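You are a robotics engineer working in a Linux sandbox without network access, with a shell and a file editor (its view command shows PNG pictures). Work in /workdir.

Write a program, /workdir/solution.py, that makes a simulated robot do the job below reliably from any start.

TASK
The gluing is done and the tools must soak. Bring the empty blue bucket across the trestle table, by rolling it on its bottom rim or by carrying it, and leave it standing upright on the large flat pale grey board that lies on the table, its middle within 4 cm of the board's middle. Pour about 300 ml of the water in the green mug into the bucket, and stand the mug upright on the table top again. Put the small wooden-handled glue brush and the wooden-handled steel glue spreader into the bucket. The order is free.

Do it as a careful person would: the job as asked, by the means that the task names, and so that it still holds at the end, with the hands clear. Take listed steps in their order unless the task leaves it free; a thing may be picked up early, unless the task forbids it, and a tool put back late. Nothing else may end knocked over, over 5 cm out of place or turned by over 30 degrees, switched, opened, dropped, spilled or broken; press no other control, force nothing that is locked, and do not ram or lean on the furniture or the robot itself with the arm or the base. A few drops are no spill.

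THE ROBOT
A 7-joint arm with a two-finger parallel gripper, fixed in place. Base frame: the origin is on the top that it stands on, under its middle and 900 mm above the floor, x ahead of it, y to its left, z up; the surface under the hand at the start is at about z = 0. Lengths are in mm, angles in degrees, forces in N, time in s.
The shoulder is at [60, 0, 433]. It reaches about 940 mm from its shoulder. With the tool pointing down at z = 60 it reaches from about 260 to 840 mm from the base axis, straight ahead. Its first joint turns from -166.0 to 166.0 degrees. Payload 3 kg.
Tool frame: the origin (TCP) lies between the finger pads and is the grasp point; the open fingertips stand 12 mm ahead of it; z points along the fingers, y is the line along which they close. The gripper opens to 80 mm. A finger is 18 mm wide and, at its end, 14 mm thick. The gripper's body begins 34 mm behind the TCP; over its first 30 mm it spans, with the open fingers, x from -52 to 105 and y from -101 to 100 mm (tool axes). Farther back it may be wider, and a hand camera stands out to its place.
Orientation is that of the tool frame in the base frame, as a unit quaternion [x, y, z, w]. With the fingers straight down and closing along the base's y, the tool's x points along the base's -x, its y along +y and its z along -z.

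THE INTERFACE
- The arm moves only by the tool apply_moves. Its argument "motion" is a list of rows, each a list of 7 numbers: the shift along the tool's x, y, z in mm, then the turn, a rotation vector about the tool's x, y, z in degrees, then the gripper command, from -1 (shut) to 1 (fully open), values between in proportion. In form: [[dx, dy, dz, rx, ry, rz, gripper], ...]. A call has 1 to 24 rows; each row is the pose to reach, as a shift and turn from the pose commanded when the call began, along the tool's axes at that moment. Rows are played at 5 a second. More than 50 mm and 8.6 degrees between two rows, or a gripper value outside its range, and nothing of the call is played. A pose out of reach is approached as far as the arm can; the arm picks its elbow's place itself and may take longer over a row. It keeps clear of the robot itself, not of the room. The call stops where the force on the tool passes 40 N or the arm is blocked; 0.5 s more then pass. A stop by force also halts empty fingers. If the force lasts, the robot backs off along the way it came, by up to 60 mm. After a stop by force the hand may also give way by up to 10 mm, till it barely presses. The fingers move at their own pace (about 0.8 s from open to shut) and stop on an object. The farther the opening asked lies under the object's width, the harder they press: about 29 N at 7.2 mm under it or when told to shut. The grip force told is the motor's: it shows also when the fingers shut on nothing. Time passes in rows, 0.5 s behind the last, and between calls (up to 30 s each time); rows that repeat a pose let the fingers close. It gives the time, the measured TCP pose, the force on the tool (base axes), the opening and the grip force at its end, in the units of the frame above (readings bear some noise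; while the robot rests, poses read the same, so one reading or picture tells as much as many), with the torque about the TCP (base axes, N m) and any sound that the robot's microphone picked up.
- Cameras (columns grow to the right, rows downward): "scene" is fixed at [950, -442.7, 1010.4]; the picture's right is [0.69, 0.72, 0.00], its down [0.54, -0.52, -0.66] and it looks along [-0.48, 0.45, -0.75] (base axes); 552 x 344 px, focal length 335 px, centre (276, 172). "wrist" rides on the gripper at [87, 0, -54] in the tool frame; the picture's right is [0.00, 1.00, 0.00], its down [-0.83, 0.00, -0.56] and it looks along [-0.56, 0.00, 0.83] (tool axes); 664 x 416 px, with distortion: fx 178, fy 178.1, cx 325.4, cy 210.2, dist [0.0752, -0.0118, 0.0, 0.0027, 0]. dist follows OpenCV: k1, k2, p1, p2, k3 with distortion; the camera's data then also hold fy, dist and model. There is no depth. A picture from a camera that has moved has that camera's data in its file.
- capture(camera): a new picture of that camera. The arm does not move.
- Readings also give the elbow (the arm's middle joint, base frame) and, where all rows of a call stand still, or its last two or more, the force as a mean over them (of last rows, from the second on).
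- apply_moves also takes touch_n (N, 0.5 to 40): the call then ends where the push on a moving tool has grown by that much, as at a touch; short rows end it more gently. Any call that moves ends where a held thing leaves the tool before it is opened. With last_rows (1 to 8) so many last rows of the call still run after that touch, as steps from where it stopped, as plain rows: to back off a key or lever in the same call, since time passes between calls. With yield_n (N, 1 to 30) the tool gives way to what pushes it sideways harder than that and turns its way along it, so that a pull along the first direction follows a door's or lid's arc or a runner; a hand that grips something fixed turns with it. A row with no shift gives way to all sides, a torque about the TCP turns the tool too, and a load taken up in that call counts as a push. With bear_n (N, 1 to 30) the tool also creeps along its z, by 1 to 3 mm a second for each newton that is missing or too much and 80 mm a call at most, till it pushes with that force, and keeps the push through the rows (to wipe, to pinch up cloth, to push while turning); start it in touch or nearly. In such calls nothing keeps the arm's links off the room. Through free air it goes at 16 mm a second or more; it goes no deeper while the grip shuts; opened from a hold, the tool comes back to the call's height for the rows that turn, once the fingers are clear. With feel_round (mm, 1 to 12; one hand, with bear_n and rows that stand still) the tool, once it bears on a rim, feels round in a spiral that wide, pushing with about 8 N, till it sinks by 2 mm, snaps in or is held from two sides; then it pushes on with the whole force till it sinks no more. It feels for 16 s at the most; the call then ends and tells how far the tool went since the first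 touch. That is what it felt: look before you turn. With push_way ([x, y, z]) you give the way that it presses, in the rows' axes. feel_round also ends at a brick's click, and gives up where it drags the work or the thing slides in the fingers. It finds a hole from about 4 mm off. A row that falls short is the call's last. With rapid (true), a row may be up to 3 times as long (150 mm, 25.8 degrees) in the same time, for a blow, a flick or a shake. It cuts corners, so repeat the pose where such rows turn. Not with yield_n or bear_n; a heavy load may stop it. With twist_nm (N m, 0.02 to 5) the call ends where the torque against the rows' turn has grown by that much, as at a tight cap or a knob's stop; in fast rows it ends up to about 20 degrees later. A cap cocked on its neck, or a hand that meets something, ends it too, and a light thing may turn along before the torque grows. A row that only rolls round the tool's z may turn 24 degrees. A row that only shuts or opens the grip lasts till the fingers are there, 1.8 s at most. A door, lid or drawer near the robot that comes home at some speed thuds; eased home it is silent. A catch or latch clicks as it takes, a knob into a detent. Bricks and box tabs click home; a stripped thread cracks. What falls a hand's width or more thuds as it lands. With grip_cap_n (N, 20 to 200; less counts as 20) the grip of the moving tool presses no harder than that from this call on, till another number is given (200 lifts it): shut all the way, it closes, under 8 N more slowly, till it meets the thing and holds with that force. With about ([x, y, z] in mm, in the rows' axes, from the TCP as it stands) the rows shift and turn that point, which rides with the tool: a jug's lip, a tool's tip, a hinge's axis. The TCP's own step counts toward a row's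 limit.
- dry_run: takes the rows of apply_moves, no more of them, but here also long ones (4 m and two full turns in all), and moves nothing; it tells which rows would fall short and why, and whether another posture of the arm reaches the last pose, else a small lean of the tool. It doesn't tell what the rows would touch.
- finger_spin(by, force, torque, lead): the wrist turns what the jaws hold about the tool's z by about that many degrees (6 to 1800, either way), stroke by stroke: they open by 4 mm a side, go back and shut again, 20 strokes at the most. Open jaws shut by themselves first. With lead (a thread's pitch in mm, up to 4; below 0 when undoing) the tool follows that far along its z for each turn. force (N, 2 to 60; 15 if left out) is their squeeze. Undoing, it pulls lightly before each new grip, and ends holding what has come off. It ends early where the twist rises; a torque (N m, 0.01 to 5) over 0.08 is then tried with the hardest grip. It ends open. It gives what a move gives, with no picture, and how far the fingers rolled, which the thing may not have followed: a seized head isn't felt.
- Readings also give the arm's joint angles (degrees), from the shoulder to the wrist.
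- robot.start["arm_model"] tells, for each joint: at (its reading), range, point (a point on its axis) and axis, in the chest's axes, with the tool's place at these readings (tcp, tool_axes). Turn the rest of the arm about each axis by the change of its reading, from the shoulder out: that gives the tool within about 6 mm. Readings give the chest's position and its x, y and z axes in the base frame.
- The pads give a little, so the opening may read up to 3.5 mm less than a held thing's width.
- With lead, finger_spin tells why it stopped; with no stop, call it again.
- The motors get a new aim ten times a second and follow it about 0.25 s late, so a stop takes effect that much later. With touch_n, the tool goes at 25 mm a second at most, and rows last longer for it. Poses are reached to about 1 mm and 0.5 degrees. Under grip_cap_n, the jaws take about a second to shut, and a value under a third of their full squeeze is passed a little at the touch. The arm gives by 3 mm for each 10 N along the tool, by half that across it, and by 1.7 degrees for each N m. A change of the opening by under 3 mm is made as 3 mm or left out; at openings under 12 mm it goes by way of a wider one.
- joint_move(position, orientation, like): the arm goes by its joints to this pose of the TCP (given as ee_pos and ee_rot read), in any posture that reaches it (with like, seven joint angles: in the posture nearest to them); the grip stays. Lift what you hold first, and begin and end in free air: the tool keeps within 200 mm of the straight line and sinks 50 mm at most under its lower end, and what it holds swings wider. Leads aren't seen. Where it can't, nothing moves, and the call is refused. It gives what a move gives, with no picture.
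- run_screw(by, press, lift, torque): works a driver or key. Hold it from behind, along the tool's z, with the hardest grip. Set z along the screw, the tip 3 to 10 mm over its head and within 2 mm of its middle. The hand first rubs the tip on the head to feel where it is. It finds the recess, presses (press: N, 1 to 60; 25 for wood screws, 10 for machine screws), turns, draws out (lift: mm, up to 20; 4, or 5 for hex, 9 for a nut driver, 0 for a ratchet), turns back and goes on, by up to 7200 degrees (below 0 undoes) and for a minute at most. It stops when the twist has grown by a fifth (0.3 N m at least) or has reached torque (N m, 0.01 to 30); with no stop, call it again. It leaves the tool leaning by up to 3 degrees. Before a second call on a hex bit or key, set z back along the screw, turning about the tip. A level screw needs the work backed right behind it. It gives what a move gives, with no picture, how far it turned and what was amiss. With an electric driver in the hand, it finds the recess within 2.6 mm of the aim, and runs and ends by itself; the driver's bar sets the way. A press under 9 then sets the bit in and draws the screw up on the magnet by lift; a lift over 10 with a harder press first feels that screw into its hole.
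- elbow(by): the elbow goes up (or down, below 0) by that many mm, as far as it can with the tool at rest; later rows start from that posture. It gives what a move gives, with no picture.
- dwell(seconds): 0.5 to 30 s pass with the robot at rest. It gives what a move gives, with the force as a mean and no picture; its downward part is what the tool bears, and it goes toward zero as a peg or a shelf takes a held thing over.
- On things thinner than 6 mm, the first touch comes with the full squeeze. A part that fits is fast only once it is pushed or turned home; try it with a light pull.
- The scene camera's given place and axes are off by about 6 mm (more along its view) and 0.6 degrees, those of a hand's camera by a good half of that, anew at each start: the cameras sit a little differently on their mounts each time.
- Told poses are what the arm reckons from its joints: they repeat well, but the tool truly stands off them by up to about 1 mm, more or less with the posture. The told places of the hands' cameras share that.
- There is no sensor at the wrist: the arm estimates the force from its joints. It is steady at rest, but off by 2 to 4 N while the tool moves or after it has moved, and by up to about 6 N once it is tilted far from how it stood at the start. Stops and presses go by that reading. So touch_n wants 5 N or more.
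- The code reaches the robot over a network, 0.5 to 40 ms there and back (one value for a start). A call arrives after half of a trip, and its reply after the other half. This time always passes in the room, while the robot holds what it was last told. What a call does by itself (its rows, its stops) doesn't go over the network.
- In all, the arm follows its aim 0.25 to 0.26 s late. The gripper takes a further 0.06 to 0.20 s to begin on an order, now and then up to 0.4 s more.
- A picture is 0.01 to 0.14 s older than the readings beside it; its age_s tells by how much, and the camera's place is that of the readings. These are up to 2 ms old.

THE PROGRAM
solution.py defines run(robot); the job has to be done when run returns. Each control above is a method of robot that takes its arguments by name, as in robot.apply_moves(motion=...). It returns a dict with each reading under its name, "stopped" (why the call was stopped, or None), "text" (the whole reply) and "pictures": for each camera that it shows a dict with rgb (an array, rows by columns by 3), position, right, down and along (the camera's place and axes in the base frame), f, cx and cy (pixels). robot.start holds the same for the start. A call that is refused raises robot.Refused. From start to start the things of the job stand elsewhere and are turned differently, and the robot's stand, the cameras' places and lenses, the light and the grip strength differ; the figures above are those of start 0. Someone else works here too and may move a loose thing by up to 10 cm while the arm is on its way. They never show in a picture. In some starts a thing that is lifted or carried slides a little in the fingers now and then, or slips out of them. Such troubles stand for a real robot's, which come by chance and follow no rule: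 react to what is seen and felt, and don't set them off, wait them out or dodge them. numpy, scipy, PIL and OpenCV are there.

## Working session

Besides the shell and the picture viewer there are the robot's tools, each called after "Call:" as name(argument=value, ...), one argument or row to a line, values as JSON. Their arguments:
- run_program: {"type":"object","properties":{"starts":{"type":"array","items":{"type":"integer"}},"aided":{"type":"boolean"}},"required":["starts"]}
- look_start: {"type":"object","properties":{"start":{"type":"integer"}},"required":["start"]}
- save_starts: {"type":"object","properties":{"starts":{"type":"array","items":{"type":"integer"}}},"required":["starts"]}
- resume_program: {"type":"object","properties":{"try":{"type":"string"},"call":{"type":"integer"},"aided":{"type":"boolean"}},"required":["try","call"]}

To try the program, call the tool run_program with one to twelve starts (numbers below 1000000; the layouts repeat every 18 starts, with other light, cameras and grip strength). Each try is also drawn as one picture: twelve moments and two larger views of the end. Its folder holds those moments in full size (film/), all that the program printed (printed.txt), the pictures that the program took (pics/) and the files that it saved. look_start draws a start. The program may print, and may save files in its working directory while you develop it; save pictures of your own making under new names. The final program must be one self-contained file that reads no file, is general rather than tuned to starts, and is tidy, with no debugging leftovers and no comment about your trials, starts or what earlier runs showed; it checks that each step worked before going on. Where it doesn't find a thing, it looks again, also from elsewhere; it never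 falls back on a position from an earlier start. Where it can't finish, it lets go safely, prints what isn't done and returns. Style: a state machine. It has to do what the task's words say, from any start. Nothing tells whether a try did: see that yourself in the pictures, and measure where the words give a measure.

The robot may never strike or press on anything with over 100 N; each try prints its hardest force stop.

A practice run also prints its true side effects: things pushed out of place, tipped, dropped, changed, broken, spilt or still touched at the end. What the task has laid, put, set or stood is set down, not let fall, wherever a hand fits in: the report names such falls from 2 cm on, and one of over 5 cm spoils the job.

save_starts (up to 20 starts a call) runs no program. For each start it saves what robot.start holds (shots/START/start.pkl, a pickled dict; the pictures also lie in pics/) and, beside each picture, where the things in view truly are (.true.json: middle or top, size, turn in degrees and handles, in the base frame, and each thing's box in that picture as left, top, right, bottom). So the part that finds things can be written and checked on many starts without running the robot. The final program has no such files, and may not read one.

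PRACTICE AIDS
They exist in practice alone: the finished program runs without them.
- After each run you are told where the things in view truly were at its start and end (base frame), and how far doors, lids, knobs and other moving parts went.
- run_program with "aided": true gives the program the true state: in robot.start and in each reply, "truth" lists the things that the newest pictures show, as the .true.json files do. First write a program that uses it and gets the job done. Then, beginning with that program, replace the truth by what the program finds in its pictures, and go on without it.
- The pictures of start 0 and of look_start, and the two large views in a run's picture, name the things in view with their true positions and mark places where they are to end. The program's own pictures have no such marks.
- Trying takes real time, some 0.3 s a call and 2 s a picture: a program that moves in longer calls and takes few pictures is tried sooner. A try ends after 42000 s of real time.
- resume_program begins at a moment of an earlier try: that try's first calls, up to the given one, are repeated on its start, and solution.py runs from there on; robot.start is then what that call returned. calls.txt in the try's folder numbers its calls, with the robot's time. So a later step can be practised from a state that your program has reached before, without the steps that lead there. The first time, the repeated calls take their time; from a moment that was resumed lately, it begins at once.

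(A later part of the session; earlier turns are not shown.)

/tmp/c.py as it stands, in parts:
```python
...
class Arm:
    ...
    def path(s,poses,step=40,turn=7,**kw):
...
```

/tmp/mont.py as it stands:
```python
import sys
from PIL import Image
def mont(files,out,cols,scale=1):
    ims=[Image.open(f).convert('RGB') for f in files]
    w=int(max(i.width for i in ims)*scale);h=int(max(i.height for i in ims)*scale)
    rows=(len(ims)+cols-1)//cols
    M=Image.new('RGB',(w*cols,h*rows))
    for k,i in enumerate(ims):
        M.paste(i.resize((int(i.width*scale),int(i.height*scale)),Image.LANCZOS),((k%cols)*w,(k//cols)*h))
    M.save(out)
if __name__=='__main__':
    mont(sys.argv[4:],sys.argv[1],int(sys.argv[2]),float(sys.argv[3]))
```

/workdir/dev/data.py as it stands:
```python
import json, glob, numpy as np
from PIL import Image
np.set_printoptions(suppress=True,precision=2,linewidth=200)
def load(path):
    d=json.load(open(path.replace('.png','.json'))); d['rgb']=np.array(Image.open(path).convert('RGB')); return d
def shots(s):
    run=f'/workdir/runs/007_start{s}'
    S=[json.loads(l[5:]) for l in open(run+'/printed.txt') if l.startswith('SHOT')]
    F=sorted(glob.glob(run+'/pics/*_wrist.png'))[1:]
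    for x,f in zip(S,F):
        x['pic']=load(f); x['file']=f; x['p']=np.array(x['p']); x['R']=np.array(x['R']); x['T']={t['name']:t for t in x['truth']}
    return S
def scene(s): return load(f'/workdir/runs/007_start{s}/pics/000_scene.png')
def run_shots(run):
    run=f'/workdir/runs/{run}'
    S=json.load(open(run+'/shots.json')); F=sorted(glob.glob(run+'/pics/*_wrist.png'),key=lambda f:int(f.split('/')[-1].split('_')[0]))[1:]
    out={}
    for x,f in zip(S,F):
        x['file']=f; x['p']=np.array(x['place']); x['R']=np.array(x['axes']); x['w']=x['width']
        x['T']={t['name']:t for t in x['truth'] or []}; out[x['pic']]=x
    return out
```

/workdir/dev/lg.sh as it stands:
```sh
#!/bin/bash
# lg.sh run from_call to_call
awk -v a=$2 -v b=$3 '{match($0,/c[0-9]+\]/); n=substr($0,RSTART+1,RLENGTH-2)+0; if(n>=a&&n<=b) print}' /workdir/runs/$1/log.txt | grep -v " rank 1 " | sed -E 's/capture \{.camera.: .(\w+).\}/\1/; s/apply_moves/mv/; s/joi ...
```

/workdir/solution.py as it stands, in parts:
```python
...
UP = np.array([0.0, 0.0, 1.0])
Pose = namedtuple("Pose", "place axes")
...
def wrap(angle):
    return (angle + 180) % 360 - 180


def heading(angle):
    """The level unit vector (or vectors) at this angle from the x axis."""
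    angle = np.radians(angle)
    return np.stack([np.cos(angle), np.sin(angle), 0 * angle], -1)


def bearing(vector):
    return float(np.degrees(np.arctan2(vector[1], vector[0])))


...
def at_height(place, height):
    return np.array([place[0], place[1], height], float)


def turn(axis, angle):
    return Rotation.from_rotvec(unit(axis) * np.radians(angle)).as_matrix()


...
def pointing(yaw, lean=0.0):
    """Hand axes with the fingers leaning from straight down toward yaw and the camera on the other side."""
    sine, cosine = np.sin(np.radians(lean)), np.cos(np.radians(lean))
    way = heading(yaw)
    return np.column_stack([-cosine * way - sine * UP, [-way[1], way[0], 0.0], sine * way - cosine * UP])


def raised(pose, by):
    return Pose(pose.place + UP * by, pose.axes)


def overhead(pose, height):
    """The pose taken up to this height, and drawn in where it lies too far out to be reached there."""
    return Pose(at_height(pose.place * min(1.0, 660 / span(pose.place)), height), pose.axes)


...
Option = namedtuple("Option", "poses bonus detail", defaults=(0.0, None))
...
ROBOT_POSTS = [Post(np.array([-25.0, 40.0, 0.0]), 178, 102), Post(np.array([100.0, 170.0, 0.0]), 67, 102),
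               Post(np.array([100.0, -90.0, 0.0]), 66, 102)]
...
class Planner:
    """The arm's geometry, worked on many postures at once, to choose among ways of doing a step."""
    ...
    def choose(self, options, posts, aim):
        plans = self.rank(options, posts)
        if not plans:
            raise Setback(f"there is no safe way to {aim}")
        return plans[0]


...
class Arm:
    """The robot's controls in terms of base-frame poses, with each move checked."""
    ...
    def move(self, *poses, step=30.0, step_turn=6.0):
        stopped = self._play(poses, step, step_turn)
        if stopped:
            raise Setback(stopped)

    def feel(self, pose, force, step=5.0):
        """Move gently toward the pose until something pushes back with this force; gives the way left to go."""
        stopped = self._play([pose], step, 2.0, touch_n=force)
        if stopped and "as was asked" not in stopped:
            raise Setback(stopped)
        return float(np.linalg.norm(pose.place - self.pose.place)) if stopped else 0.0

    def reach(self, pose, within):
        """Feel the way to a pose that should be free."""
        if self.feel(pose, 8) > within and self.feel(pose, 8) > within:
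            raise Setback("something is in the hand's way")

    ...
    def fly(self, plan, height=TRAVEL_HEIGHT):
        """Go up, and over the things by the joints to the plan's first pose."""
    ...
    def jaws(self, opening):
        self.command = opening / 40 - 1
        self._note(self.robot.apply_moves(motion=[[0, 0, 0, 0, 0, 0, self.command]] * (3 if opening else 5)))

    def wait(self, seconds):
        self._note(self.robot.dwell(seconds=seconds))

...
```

```bash
cd /workdir; cat > dev/e7.py <<'EOF'

np.set_printoptions(suppress=True, precision=1, linewidth=220)
def run(robot):
    arm, planner = Arm(robot), Planner(robot.start)
    def truth(name, cam='wrist'):
        r = robot.capture(camera=cam)
        return {t['name']: t for t in r['truth']}.get(name)
    T = {t['name']: t for t in robot.start['truth']}
    foot = at_height(T['washing bucket']['centre'], 0)
    angle = bearing(foot) + 20
    def pinch(depth, lean):
        axes = turn(heading(angle + 90), lean) @ pointing(angle + 90)
        return Pose(foot + heading(angle) * (118.5 - depth * 0.086) + UP * (250 - depth), axes)
    g = pinch(20, 5)
    print('z axis radial', g.axes[:, 2] @ heading(angle), 'bail rel', wrap(T['washing bucket']['yaw'] - angle))
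    arm.fly(planner.choose([Option([overhead(g, 400), g])], ROBOT_POSTS, 'x'))
    arm.jaws(50); arm.move(raised(g, 50))
    foot = at_height(truth('washing bucket')['centre'], 0)
    out = []
    for depth in (2, 8, 12, 15, 18, 22, 26, 30):
        arm.reach(pinch(depth, 5), 4); arm.jaws(0); out.append((depth, arm.width)); arm.jaws(30)
    print(out)
    for depth, lean in ((13, 5), (13, 8), (23, 5), (29, 5)):
        foot = at_height(truth('washing bucket')['centre'], 0)
        g = pinch(depth, lean)
        arm.reach(g, 4); arm.jaws(0); w = arm.width
        arm.move(raised(g, 60), step=8); arm.wait(2)
        t = truth('washing bucket'); w2 = arm.width
        r = robot.dwell(seconds=0.5)
        left = arm.feel(raised(g, -10), 10, step=3)
        print(depth, lean, 'w', w, w2, arm.width, 'tilt', t['tilt'], np.array(t['centre']) - foot, 'grip', r['gripper_force'], 'left', round(left, 1))
        arm.jaws(30)
    arm.move(raised(g, 80))
EOF
cat src/[a-h]_*.py dev/e7.py > solution.py
```

```text
(no output)
```

Call:
run_program(
  starts=[0,2,3,17],
  aided=true,
)

```text
start 0: the program ran to its end; ended at 102 s after 65 calls; force stops 0; side effects: none; picture: runs/009_start0/film.png
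truly, at the start (base frame, mm): washing bucket middle [444.0, -147.0, 125.0], turned 153.0 degrees; board offcut middle [150.0, 477.0, 4.0], turned -69.0 degrees; mug middle [370.0, 109.0, 60.0], turned 46.0 degrees; trestle table top [359.0, 58.0, 0.0], turned -127.0 degrees; glue brush middle [870.0, 110.0, 8.0], turned -45.0 degrees; glue spreader middle [649.0, 252.0, 9.0], turned -35.0 degrees
truly, at the end (base frame, mm): washing bucket middle [453.0, -180.0, 125.0], turned 171.0 degrees; board offcut middle [150.0, 477.0, 4.0], turned -69.0 degrees; mug middle [370.0, 109.0, 60.0], turned 46.0 degrees; glue brush middle [870.0, 110.0, 8.0], turned -45.0 degrees; glue spreader middle [649.0, 252.0, 9.0], turned -35.0 degrees; glue jar lid middle [743.0, -288.0, 197.0], turned -145.0 degrees; washing bucket handle middle [469.0, -81.0, 93.0], turned to 131.6 degrees (shut -132.0, open 132.0); glue jar middle [743.0, -288.0, 103.0], turned -145.0 degrees; sanding block middle [629.0, -389.0, 15.0], turned -135.0 degrees; cup hinge middle [705.0, 17.0, 7.0], turned -27.0 degrees; cup hinge middle [800.0, -113.0, 7.0], turned -117.0 degrees; cotton rag middle [488.0, -451.0, 16.0], its own corners [[494.0, -454.0, 1.0], [500.0, -598.0, -60.0], [476.0, -498.0, 39.0], [522.0, -294.0, 1.0]], 27% lying open; carpenter pencil middle [898.0, -123.0, 4.0], turned -117.0 degrees
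truly, parts that move: washing bucket handle turns from -132 (shut) to 132 (open) degrees: 131.6 at the start, 131.6 to 131.6 on the way, 131.6 at the end
z axis radial -0.08715574274765817 bail rel 151.31873036260947
[(2, 4.9), (8, 4.9), (12, 4.8), (15, 4.8), (18, 4.8), (22, 4.8), (26, 4.9), (30, 4.8)]
13 5 w 2.9 4.1 3.2 tilt 2 [ 10. -14. 180.] grip 29.1 left 10.8
13 8 w 3.7 4.1 4.1 tilt 1 [  3.  -1. 187.] grip 29.3 left 9.8
23 5 w 12.2 14.5 12.1 tilt 13 [ 26.  -5. 163.] grip 28.9 left 8.7
29 5 w 11.1 12.8 10.9 tilt 20 [ 39.   6. 153.] grip 28.7 left 8.0

start 2: the program ran to its end; ended at 101 s after 65 calls; force stops 1, the hardest at 40 N; side effects: none; picture: runs/009_start2/film.png
truly, at the start (base frame, mm): washing bucket middle [359.0, -166.0, 125.0], turned -90.0 degrees; board offcut middle [148.0, 465.0, 4.0], turned -35.0 degrees; mug middle [493.0, 269.0, 60.0], turned 25.0 degrees; glue brush middle [862.0, 55.0, 8.0], turned 144.0 degrees; glue spreader middle [629.0, 196.0, 9.0], turned 53.0 degrees
truly, at the end (base frame, mm): washing bucket middle [356.0, -194.0, 125.0], turned -76.0 degrees; board offcut middle [148.0, 465.0, 4.0], turned -35.0 degrees; mug middle [493.0, 269.0, 60.0], turned 25.0 degrees; glue brush middle [862.0, 55.0, 8.0], turned 144.0 degrees; glue spreader middle [629.0, 196.0, 9.0], turned 53.0 degrees; washing bucket handle middle [259.0, -217.0, 93.0], turned to 131.6 degrees (shut -132.0, open 132.0); glue jar lid middle [743.0, -288.0, 197.0], turned -145.0 degrees; glue jar middle [743.0, -288.0, 103.0], turned -145.0 degrees; sanding block middle [629.0, -389.0, 15.0], turned -135.0 degrees; cotton rag middle [488.0, -451.0, 16.0], its own corners [[494.0, -454.0, 1.0], [500.0, -598.0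, -60.0], [476.0, -498.0, 39.0], [522.0, -294.0, 1.0]], 27% lying open; cup hinge middle [705.0, 17.0, 7.0], turned -27.0 degrees
truly, parts that move: washing bucket handle turns from -132 (shut) to 132 (open) degrees: 131.6 at the start, 131.6 to 131.6 on the way, 131.6 at the end
z axis radial -0.0871557427476582 bail rel -85.18438917159929
[(2, 3.1), (8, 3.1), (12, 3.4), (15, 3.6), (18, 10.9), (22, 10.9), (26, 10.9), (30, 10.6)]
13 5 w 2.8 3.1 3.1 tilt 1 [  2.  -9. 187.] grip 40.8 left 10.2
13 8 w 3.4 3.4 3.1 tilt 4 [ -1.   1. 192.] grip 41.3 left 9.6
23 5 w 12.0 12.6 12.0 tilt 4 [  8.  -8. 178.] grip 41.1 left 9.3
29 5 w 11.2 12.3 10.9 tilt 21 [ 42.   0. 154.] grip 40.3 left 6.7

start 3: the program ran to its end; ended at 108 s after 65 calls; force stops 0; side effects: none; picture: runs/009_start3/film.png
truly, at the start (base frame, mm): washing bucket middle [273.0, -436.0, 125.0], turned 2.0 degrees; board offcut middle [303.0, 300.0, 4.0], turned 98.0 degrees; mug middle [478.0, -202.0, 60.0], turned 63.0 degrees; trestle table top [295.0, -163.0, 0.0], turned -172.0 degrees; glue brush middle [633.0, -483.0, 8.0], turned -101.0 degrees; glue spreader middle [638.0, -231.0, 9.0], turned -80.0 degrees
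truly, at the end (base frame, mm): washing bucket middle [254.0, -447.0, 125.0], turned 11.0 degrees; board offcut middle [303.0, 300.0, 4.0], turned 98.0 degrees; mug middle [478.0, -202.0, 60.0], turned 63.0 degrees; glue brush middle [633.0, -483.0, 8.0], turned -101.0 degrees; glue spreader middle [638.0, -231.0, 9.0], turned -80.0 degrees; glue jar lid middle [322.0, -679.0, 197.0], turned 170.0 degrees; washing bucket handle middle [272.0, -545.0, 93.0], turned to 131.6 degrees (shut -132.0, open 132.0); glue jar middle [322.0, -679.0, 103.0], turned 170.0 degrees; cup hinge middle [486.0, -596.0, 7.0], turned -162.0 degrees; cup hinge middle [510.0, -436.0, 7.0], turned -72.0 degrees; sanding block middle [170.0, -670.0, 15.0], turned -180.0 degrees; carpenter pencil middle [548.0, -673.0, 4.0], turned -162.0 degrees; cotton rag middle [26.0, -614.0, 16.0], its own corners [[28.0, -621.0, 1.0], [-69.0, -727.0, -60.0], [-16.0, -638.0, 39.0], [161.0, -527.0, 1.0]], 27% lying open
truly, parts that move: washing bucket handle turns from -132 (shut) to 132 (open) degrees: 131.6 at the start, 131.6 to 131.6 on the way, 131.6 at the end
z axis radial -0.08715574274765818 bail rel 39.94739176283076
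[(2, 2.9), (8, 2.9), (12, 3.0), (15, 2.9), (18, 12.0), (22, 12.0), (26, 12.0), (30, 12.2)]
13 5 w 2.9 3.0 2.9 tilt 1 [  2.  -1. 189.] grip 39.5 left 9.8
13 8 w 3.0 3.0 2.9 tilt 4 [ -3.   1. 195.] grip 40.0 left 7.6
23 5 w 12.0 12.0 11.8 tilt 2 [ -4.  -1. 187.] grip 40.1 left 10.1
29 5 w 11.6 12.9 11.2 tilt 19 [ 31. -23. 155.] grip 39.6 left 7.7

start 17: the program ran to its end; ended at 103 s after 65 calls; force stops 0; side effects: none; picture: runs/009_start17/film.png
truly, at the start (base frame, mm): washing bucket middle [395.0, -180.0, 125.0], turned 149.0 degrees; board offcut middle [180.0, 319.0, 4.0], turned -34.0 degrees; mug middle [487.0, 123.0, 60.0], turned 21.0 degrees; trestle table top [430.0, -13.0, 0.0], turned -127.0 degrees; glue brush middle [924.0, 25.0, 8.0], turned -18.0 degrees; glue spreader middle [679.0, 104.0, 9.0], turned -140.0 degrees
truly, at the end (base frame, mm): washing bucket middle [399.0, -210.0, 125.0], turned 164.0 degrees; board offcut middle [180.0, 319.0, 4.0], turned -34.0 degrees; mug middle [487.0, 123.0, 60.0], turned 21.0 degrees; trestle table top [430.0, -13.0, 0.0], turned -127.0 degrees; glue brush middle [924.0, 25.0, 8.0], turned -18.0 degrees; glue spreader middle [679.0, 104.0, 9.0], turned -140.0 degrees; washing bucket handle middle [427.0, -114.0, 93.0], turned to 131.6 degrees (shut -132.0, open 132.0); glue jar lid middle [814.0, -359.0, 197.0], turned -145.0 degrees; glue jar middle [814.0, -359.0, 103.0], turned -145.0 degrees; cotton rag middle [559.0, -522.0, 16.0], its own corners [[565.0, -525.0, 1.0], [571.0, -669.0, -60.0], [546.0, -568.0, 39.0], [592.0, -364.0, 1.0]], 27% lying open; sanding block middle [700.0, -459.0, 15.0], turned -135.0 degrees; cup hinge middle [775.0, -54.0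, 7.0], turned -27.0 degrees
truly, parts that move: washing bucket handle turns from -132 (shut) to 132 (open) degrees: 131.6 at the start, 131.6 to 131.6 on the way, 131.6 at the end
z axis radial -0.08715574274765817 bail rel 153.49857419143376
[(2, 4.1), (8, 3.8), (12, 4.1), (15, 3.8), (18, 3.8), (22, 3.8), (26, 4.3), (30, 3.8)]
13 5 w 3.0 3.5 3.2 tilt 0 [  4.  -7. 185.] grip 31.4 left 10.5
13 8 w 3.8 4.1 4.1 tilt 1 [  2.   0. 186.] grip 31.3 left 10.4
23 5 w 12.2 13.8 11.9 tilt 9 [ 18.  -8. 168.] grip 31.4 left 9.0
29 5 w 11.1 12.7 10.8 tilt 20 [ 41.   0. 153.] grip 31.1 left 7.5
```

```bash
cd /workdir; dev/lg.sh 008_start1 318 392 190 | grep -v "  jm " | sed -E 's/q \[[^]]*\]//; s/\{washing.*mug/mug/'; echo; dev/lg.sh 008_start17 300 358 230 | grep -v "  jm " | sed -E 's/q \[[^]]*\]//; s/\{washing.*glue brush/brush/'
```

```text
[ 611.5 c318]   wrist pic 100 mug: ([108. 427. 385.], 131.00), glue brush: ([803. 115.   8.], 97.00), 
[ 611.5 c318]   hang_in_hand mug => (0.93, -0.48, 11.04, 7.44) (0.1s)
[ 611.5 c318]   stands_at bucket => True (0.0s)
[ 613.9 c319]    mv 8 -> [137.5 450.5 422.7] w 5.3 F [-1.1  1.4 -5.1]   
[ 617.4 c320]    dwell 0 -> [137.6 450.6 422.8] w 5.3 F [-1.2  1.5 -5.1]   
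[ 618.5 c321]    mv 3 -> [136.3 450.  422.5] w 5.3 F [-0.5  0.6 -2.9]   
[ 621.0 c322]    dwell 0 -> [136.6 450.  422.7] w 5.3 F [ 0.2  0.5 -3.5]   
[ 621.0 c322] STATE return_mug
[ 621.0 c322]   rank 105 -> 90 [290. 150.   0.]  (0.1s)
[ 626.5 c323]    mv 24 -> [325.1 208.2 421.7] w 4.8 F [-1.3  1.2 -3.8]   
[ 627.6 c324]    mv 3 -> [333.8 169.7 423. ] w 4.4 F [-1.9  1.  -4.5]   
[ 631.7 c325]    mv 18 -> [333.9 168.1 158.3] w 4.4 F [-0.1  0.2 -3.9]   
[ 636.3 c326]    mv 24 {'touch_n': 9} -> [334.5 168.6 106.6] w 4.4 F [-2.8  0.5 -4.4]  stopped in row 20: the force on the tool changed by as much as was asked
[ 637.9 c327]    mv 3 -> [334.5 168.6 106.7] w 35.5 F [-1.4  0.9 -0.5]   
[ 639.4 c328]    mv 5 -> [334.3 169.2 176.5] w 35.5 F [-1.7  1.5 -0.5]   
[ 639.4 c328] STATE inspect_mug
[ 639.4 c328]   rank 24 -> 12 None  (0.0s)
[ 641.5 c329]    mv 8 -> [333.9 168.6 399.8] w 35.5 F [-0.2  1.7  0.8]   
[ 644.1 c331]   wrist pic 101 mug: ([315. 141.  60.], 152.00), glue brush: ([803. 115.   8.], 97.00), 
[ 644.1 c331]   find_round mug => [297.5 150.    0. ] (0.1s)
[ 646.6 c332]    mv 8 -> [325.5 172.  181.4] w 35.5 F [-0.3  1.  -0.6]   
[ 646.6 c333]   wrist pic 102 mug: ([315. 141.  60.], 152.00), glue brush: ([803. 115.   8.], 97.00), 
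[ 646.6 c333]   find_round mug => None (0.1s)
[ 646.6 c333] SETBACK inspect_mug the mug no longer stands where it was
[ 646.6 c333] STATE recover
[ 647.9 c334]    mv 3 -> [325.4 171.9 181.6] w 35.5 F [-0.4  1.  -0.7]   
[ 650.1 c335]    mv 8 -> [325.5 172.5 400.3] w 35.5 F [-2.2  0.7 -0.2]   
[ 650.1 c335] STATE survey
[ 651.7 c336]    mv 3 -> [325.6 172.6 400.1] w 80.1 F [-2.4  0.6 -0.1]   
[ 653.8 c338]   wrist pic 103 mug: ([315. 141.  60.], 152.00), glue brush: ([803. 115.   8.], 97.00), 
[ 656.2 c340]   wrist pic 104 mug: ([315. 141.  60.], 152.00), glue brush: ([803. 115.   8.], 97.00), 
[ 659.1 c342]   wrist pic 105 mug: ([315. 141.  60.], 152.00), glue brush: ([803. 115.   8.], 97.00), 
[ 659.1 c342]   find_round bucket => [ 42.5 438.9   0. ] (0.2s)
[ 659.1 c342]   find_round mug => [291.7 151.7   0. ] (0.2s)
[ 659.1 c342]   handle_bearing  => -28.00 (0.0s)
[ 659.1 c342]   find_tools  => {glue spreader: ([564.4 287.3   0. ], 133.72), glue brush: ([796.8 110.5   0. ], 96.72)} (2.8s)
[ 659.1 c343]   scene pic 106 mug: ([315. 141.  60.], 152.00), glue brush: ([803. 115.   8.], 97.00), 
[ 659.1 c343]   find_round jar => [ 697.5 -252.5    0. ] (0.2s)
[ 659.1 c343] STATE inspect_bucket
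[ 667.7 c345]   wrist pic 107 mug: ([315. 141.  60.], 152.00), glue brush: ([803. 115.   8.], 97.00), 
[ 667.7 c345]   find_round bucket => [ 48.5 438.9   0. ] (0.1s)
[ 667.7 c345] STATE inspect_mug
[ 667.7 c345]   rank 24 -> 13 None  (0.0s)
[ 670.3 c347]   wrist pic 108 mug: ([315. 141.  60.], 152.00), glue brush: ([803. 115.   8.], 97.00), 
[ 670.3 c347]   find_round mug => [296.2 150.    0. ] (0.1s)
[ 672.7 c348]    mv 8 -> [327.1 171.8 181.3] w 80.1 F [-1.3 -0.2 -0.2]   
[ 672.7 c349]   wrist pic 109 mug: ([315. 141.  60.], 152.00), glue brush: ([803. 115.   8.], 97.00), 
[ 672.7 c349]   find_round mug => [296.7 151.7   0. ] (0.1s)
[ 672.7 c349]   handle_bearing  => -28.00 (0.0s)
[ 672.7 c349]   water_in_mug  => 393.79 (0.0s)
[ 672.7 c349] STATE survey
[ 675.0 c350]    mv 8 -> [328.  171.  400.6] w 80.1 F [-1.9  1.4  0.1]   
[ 676.1 c351]    mv 3 -> [328.2 171.1 400.1] w 80.1 F [-2.3  1.5  0.2]   
[ 678.4 c353]   wrist pic 110 mug: ([315. 141.  60.], 152.00), glue brush: ([803. 115.   8.], 97.00), 
[ 680.8 c355]   wrist pic 111 mug: ([315. 141.  60.], 152.00), glue brush: ([803. 115.   8.], 97.00), 
[ 683.7 c357]   wrist pic 112 mug: ([315. 141.  60.], 152.00), glue brush: ([803. 115.   8.], 97.00), 
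[ 683.7 c357]   find_round bucket => [ 43.8 437.6   0. ] (0.1s)
[ 683.7 c357]   find_round mug => [291.7 151.7   0. ] (0.1s)
[ 683.7 c357]   handle_bearing  => -28.00 (0.0s)
[ 683.7 c357]   find_tools  => {glue spreader: ([565.9 287.2   0. ], 134.20), glue brush: ([799.2 111.2   0. ], 96.48)} (2.6s)
[ 683.7 c358]   scene pic 113 mug: ([315. 141.  60.], 152.00), glue brush: ([803. 115.   8.], 97.00), 
[ 683.7 c358]   find_round jar => [ 700.  -253.8    0. ] (0.2s)
[ 683.7 c358] STATE inspect_bucket
[ 691.4 c360]   wrist pic 114 mug: ([315. 141.  60.], 152.00), glue brush: ([803. 115.   8.], 97.00), 
[ 691.4 c360]   find_round bucket => [ 48.  440.2   0. ] (0.1s)
[ 691.4 c360] STATE grip_tool
[ 691.4 c360]   rank 430 -> 248 ([410.   0.   0.], 0)  (0.2s)
[ 691.4 c360]   rank 240 -> 185 (5, 0, 0, 0)  (0.1s)
[ 691.4 c360]   rank 150 -> 72 ([500.  60.   0.], 280)  (0.1s)
[ 696.7 c362]    mv 3 -> [653.5  94.9 450. ] w 46.1 F [-0.7  0.4  1.5]   
[ 699.6 c363]    mv 12 -> [799.2 117.3 144.2] w 46.1 F [-0.9  0.9  0.7]   
[ 699.6 c364]   wrist pic 115 mug: ([315. 141.  60.], 152.00), glue brush: ([803. 115.   8.], 97.00), 
[ 699.6 c364]   find_tools  => {glue brush: ([802.6 116.    0. ], 97.48)} (0.4s)
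[ 701.4 c365]    mv 3 -> [802.5 120.5  69. ] w 46.1 F [-1.3  0.9  0.7]   
[ 701.4 c366]   wrist pic 116 mug: ([315. 141.  60.], 152.00), glue brush: ([803. 115.   8.], 97.00), 
[ 701.4 c366]   find_tools  => {glue brush: ([803. 116.   0.], 97.72)} (0.4s)
[ 703.0 c367]    mv 3 -> [801.6 120.9  44.3] w 46.1 F [-1.1  0.9 -0.8]   
[ 705.0 c368]    mv 7 {'touch_n': 8} -> [803.1 121.3  13.9] w 46.1 F [-1.2  0.9  0.6]   
[ 706.7 c369]    mv 5 -> [803.  121.2  13.8] w 29.8 F [-1.3  0.9  0.7]   
[ 709.4 c370]    mv 11 -> [802.6 120.8 143.4] w 29.8 F [-0.7  0.3 -0.4]   
[ 709.4 c370] STATE ferry_tool
[ 712.5 c371]    mv 13 -> [651.   98.2 449.7] w 29.6 F [-0.8  0.9 -0.4]   
[ 720.1 c373]    mv 11 -> [500.9  55.7 144. ] w 29.2 F [-0.9  1.  -1. ]   
[ 721.6 c374]    mv 5 -> [501.1  55.3  79. ] w 29.2 F [-0.7  0.4 -0.7]   
[ 726.3 c375]    mv 23 {'touch_n': 8} -> [500.4  54.8  25.3] w 29.2 F [-0.8  0.6  1.9]  stopped in row 21: the force on the tool changed by as much as was aske
[ 727.6 c376]    mv 3 -> [500.3  54.8  25.2] w 46.2 F [-0.3  0.8  0.4]   
[ 729.1 c377]    mv 5 -> [500.7  53.9  95.5] w 46.2 F [-0.9  0.3 -0.1]   
[ 729.1 c377] STATE grip_tool
[ 731.9 c378]    mv 11 -> [500.   54.9 400.5] w 46.2 F [-0.7  0.6  0.5]   
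[ 734.5 c380]    mv 3 -> [513.3 -17.  450.1] w 46.2 F [-1.9  3.1  0.3]   
[ 737.3 c381]    mv 11 -> [513.7 -16.  147. ] w 46.2 F [-1.7  1.3  2.6]   
[ 737.3 c382]   wrist pic 117 mug: ([315. 141.  60.], 152.00), glue brush: ([500.  61.   8.], -80.00),
[ 737.3 c382]   find_tools  => {glue brush: ([498.9  60.9   0. ], 279.28)} (0.4s)
[ 738.8 c383]    mv 3 -> [512.  -15.3  71.6] w 46.2 F [-1.5  1.1  0.7]   
[ 738.8 c384]   wrist pic 118 mug: ([315. 141.  60.], 152.00), glue brush: ([500.  61.   8.], -80.00),
[ 738.8 c384]   find_tools  => {glue brush: ([498.9  61.5   0. ], 279.28)} (0.3s)
[ 740.4 c385]    mv 3 -> [511.1 -15.6  47. ] w 46.2 F [-1.   2.1  1.6]   
[ 742.3 c386]    mv 7 {'touch_n': 8} -> [511.9 -16.1  17.5] w 46.2 F [0.6 1.4 2. ]   
[ 744.2 c387]    mv 5 -> [511.5 -15.6  17.4] w 25.7 F [0.4 1.5 1.6]   
[ 747.0 c388]    mv 11 -> [511.2 -14.9 146.9] w 25.7 F [0.3 1.4 1.1]   
[ 747.0 c388] STATE soak_tool
[ 747.0 c388]   rank 12 -> 11 None  (0.0s)
[ 749.9 c389]    mv 12 -> [510.1 -15.1 480.2] w 25.7 F [-2.2  1.9 -0.2]   
[ 755.5 c391]   wrist pic 119 mug: ([315. 141.  60.], 152.00), glue brush: ([ 79. 486. 463.], -120.00)
[ 755.5 c391]   find_round bucket => None (0.1s)
[ 755.5 c391] SETBACK soak_tool the bucket no longer stands where it was
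[ 755.5 c391] STATE recover

[ 516.3 c300]    mv 8 -> [463.7  29.8 401.3] w 36.2 F [ 1.6  1.4 -2.8]   
[ 518.0 c301]    mv 3 -> [463.7  29.8 401.2] w 79.7 F [ 1.6  1.4 -2.7]   
[ 520.9 c303]   wrist pic 96 brush: ([924.  25.   8.], -18.00), glue spreader: ([679. 104.   9.], -140.00
[ 524.0 c305]   wrist pic 97 brush: ([924.  25.   8.], -18.00), glue spreader: ([679. 104.   9.], -140.00
[ 526.9 c307]   wrist pic 98 brush: ([924.  25.   8.], -18.00), glue spreader: ([679. 104.   9.], -140.00
[ 526.9 c307]   find_round bucket => [170. 315.   0.] (0.2s)
[ 526.9 c307]   find_round mug => [407.5  22.5   0. ] (0.2s)
[ 526.9 c307]   handle_bearing  => 176.00 (0.0s)
[ 526.9 c307]   find_tools  => {glue spreader: ([679.8 106.7   0. ], 219.36), glue brush: ([925.4  26.8   0. ], 341.60)} (1.9s)
[ 526.9 c308]   scene pic 99 brush: ([924.  25.   8.], -18.00), glue spreader: ([679. 104.   9.], -140.00
[ 526.9 c308]   find_round jar => [ 815.  -352.5    0. ] (0.2s)
[ 526.9 c308] STATE inspect_bucket
[ 532.9 c310]   wrist pic 100 brush: ([924.  25.   8.], -18.00), glue spreader: ([679. 104.   9.], -140.0
[ 532.9 c310]   find_round bucket => [178.9 322.5   0. ] (0.1s)
[ 532.9 c310] STATE grip_tool
[ 532.9 c310]   rank 380 -> 195 ([ 380. -120.    0.], 340)  (0.1s)
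[ 532.9 c310]   rank 240 -> 9 (-48, 180, -32, 0)  (0.1s)
[ 532.9 c310]   rank 150 -> 23 ([ 530. -120.    0.], 220)  (0.1s)
[ 538.7 c312]    mv 3 -> [659.   31.3 449.7] w 45.6 F [ 0.9  0.  -2.7]   
[ 541.8 c313]    mv 13 -> [880.6  40.2 147. ] w 45.6 F [ 2.   0.1 -4.1]   
[ 541.8 c314]   wrist pic 101 brush: ([924.  25.   8.], -18.00), glue spreader: ([679. 104.   9.], -140.0
[ 541.8 c314]   find_tools  => {glue brush: ([922.7  26.    0. ], 342.08)} (0.4s)
[ 543.4 c315]    mv 3 -> [877.9  41.2  73.3] w 45.6 F [ 0.8 -0.5 -2.3]   
[ 543.4 c316]   wrist pic 102 brush: ([919.  26.   8.], -18.00), glue spreader: ([679. 104.   9.], -140.0
[ 543.4 c316]   find_tools  => {glue brush: ([920.1  26.3   0. ], 342.28)} (0.4s)
[ 545.0 c317]    mv 3 -> [873.4  40.8  46. ] w 45.6 F [ 1.6 -0.9 -3.8]   
[ 546.7 c318]    mv 6 {'touch_n': 8} -> [874.8  40.7  17.7] w 45.6 F [ 1.9 -0.3 -4.4]   
[ 548.6 c319]    mv 5 -> [874.7  40.9  17.6] w 29.4 F [ 1.6 -0.1 -4.2]   
[ 551.3 c320]    mv 11 -> [874.5  40.9 145.9] w 29.4 F [ 0.  -0.5 -3.9]   
[ 551.3 c320] STATE ferry_tool
[ 554.6 c321]    mv 14 -> [658.   31.4 449.9] w 29.4 F [ 0.9  0.3 -2.7]   
[ 560.4 c323]    mv 11 -> [568.9 -87.9 146.4] w 29.4 F [-0.1  1.2 -2.9]   
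[ 561.9 c324]    mv 5 -> [566.8 -89.1  82.7] w 29.4 F [ 1.5  2.1 -4.1]   
[ 567.4 c325]    mv 23 {'touch_n': 8} -> [566.7 -90.   17.2] w 29.4 F [ 1.1  0.8 -2. ]  stopped in row 23: the force on the tool changed by as much as was asked; the commanded pose now lies on the ro
[ 568.7 c326]    mv 3 -> [566.7 -90.   17.2] w 46.4 F [ 1.4  0.5 -2.2]   
[ 570.2 c327]    mv 5 -> [565.8 -89.8  87.2] w 46.4 F [ 1.2  1.6 -3. ]   
[ 570.2 c327] STATE grip_tool
[ 573.0 c328]    mv 11 -> [565.7 -90.4 400.1] w 46.4 F [ 0.6  2.2 -2.9]   
[ 577.7 c330]    mv 3 -> [ 470.5 -170.5  449.8] w 46.4 F [ 1.5  0.5 -3.1]   
[ 580.4 c331]    mv 11 -> [ 471.6 -169.6  147.4] w 46.4 F [ 1.3 -0.3 -4.2]   
[ 580.4 c332]   wrist pic 103 brush: ([568. -89.   8.], -139.00), glue spreader: ([679. 104.   9.], -140.
[ 580.4 c332]   find_tools  => {glue spreader: ([676.6 101.6   0. ], 220.00), glue brush: ([570.3 -87.6   0. ], 220.72)} (0.4s)
[ 580.4 c332] SETBACK grip_tool the glue brush no longer lies where it was
[ 580.4 c332] STATE recover
[ 582.0 c333]    mv 3 -> [ 471.6 -169.6  147.4] w 46.4 F [ 1.4 -0.5 -4.4]   
[ 584.3 c334]    mv 9 -> [ 471.  -169.1  400. ] w 46.4 F [ 1.6  1.4 -4.9]   
[ 584.3 c334] STATE survey
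[ 585.9 c335]    mv 3 -> [ 471.  -169.1  399.9] w 79.9 F [ 1.4  1.3 -4.9]   
[ 588.5 c337]   wrist pic 104 brush: ([568. -89.   8.], -139.00), glue spreader: ([679. 104.   9.], -140.
[ 590.7 c339]   wrist pic 105 brush: ([568. -89.   8.], -139.00), glue spreader: ([679. 104.   9.], -140.
[ 593.5 c341]   wrist pic 106 brush: ([568. -89.   8.], -139.00), glue spreader: ([679. 104.   9.], -140.
[ 593.5 c341]   find_round bucket => [170. 315.   0.] (0.1s)
[ 593.5 c341]   find_round mug => [408.3  23.3   0. ] (0.1s)
[ 593.5 c341]   handle_bearing  => 176.00 (0.0s)
[ 593.5 c341]   find_tools  => {glue spreader: ([679.4 106.9   0. ], 219.52), glue brush: ([569.1 -86.    0. ], 220.72)} (1.8s)
[ 593.5 c342]   scene pic 107 brush: ([568. -89.   8.], -139.00), glue spreader: ([679. 104.   9.], -140.
[ 593.5 c342]   find_round jar => [ 815. -355.    0.] (0.2s)
[ 593.5 c342] STATE inspect_bucket
[ 598.5 c344]   wrist pic 108 brush: ([568. -89.   8.], -139.00), glue spreader: ([679. 104.   9.], -140.
[ 598.5 c344]   find_round bucket => [178.7 323.    0. ] (0.1s)
[ 598.5 c344] STATE grip_tool
[ 603.6 c346]    mv 3 -> [ 509.8 -137.3  449.7] w 45.9 F [ 0.4 -0.1 -3.3]   
[ 606.3 c347]    mv 11 -> [ 510.  -137.   146.8] w 45.9 F [-0.5  0.7 -3. ]   
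[ 606.3 c348]   wrist pic 109 brush: ([568. -89.   8.], -139.00), glue spreader: ([679. 104.   9.], -140.
[ 606.3 c348]   find_tools  => {glue spreader: ([680.7 104.6   0. ], 220.00), glue brush: ([569.9 -88.2   0. ], 220.72)} (0.5s)
[ 608.0 c349]    mv 3 -> [ 509.6 -139.2   72.6] w 45.9 F [ 1.3  0.3 -4.6]   
[ 608.0 c350]   wrist pic 110 brush: ([568. -89.   8.], -139.00), glue spreader: ([679. 104.   9.], -140.
[ 608.0 c350]   find_tools  => {glue brush: ([570.5 -88.1   0. ], 220.72)} (0.4s)
[ 609.6 c351]    mv 3 -> [ 512.  -138.4   46.7] w 45.9 F [ 0.  -0.4 -4.8]   
[ 611.3 c352]    mv 6 {'touch_n': 8} -> [ 511.1 -139.8   17.5] w 45.9 F [ 0.6  0.6 -3.7]   
[ 613.3 c353]    mv 5 -> [ 511.2 -139.8   17.5] w 25.7 F [ 0.5  0.6 -3.7]   
[ 616.0 c354]    mv 11 -> [ 510.9 -139.   146.6] w 25.7 F [ 1.9 -0.7 -4.9]   
[ 616.0 c354] STATE soak_tool
[ 616.0 c354]   rank 12 -> 12 None  (0.0s)
[ 618.9 c355]    mv 12 -> [ 509.5 -140.7  480.4] w 25.7 F [ 1.3  0.5 -4.6]   
[ 622.4 c357]   wrist pic 111 brush: ([179. 257. 473.], 90.00), glue spreader: ([679. 104.   9.], -140.00
[ 622.4 c357]   find_round bucket => None (0.1s)
[ 622.4 c357] SETBACK soak_tool the bucket no longer stands where it was
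[ 622.4 c357] STATE recover
```

```bash
cd /workdir/dev; python3 - <<'EOF'
import sys; sys.path.insert(0,'/tmp')
from data import *
from mont import mont
a=run_shots('008_start1'); b=run_shots('008_start17')
mont([a[119]['file'],b[111]['file'],a[102]['file'],a[109]['file']],'/tmp/m.png',2,1)
for x in (a[119],b[111]): print(x['p'],x['R'][:,2],x['T']['glue brush'],x['T']['washing bucket']['centre'])
EOF
```

```text
[ 49.8 436.4 517.9] [ 0.07  0.12 -0.99] {'name': 'glue brush', 'centre': [79.0, 486.0, 463.0], 'size': [200.0, 30.0, 15.0], 'yaw': -120.0, 'tilt': 36, 'foot_top_z': [398.0, 528.0]} [51.0, 436.0, 133.0]
[178.7 320.4 518.1] [-0.   -0.14 -0.99] {'name': 'glue brush', 'centre': [179.0, 257.0, 473.0], 'size': [200.0, 30.0, 15.0], 'yaw': 90.0, 'tilt': 28, 'foot_top_z': [420.0, 526.0]} [178.0, 319.0, 133.0]
```

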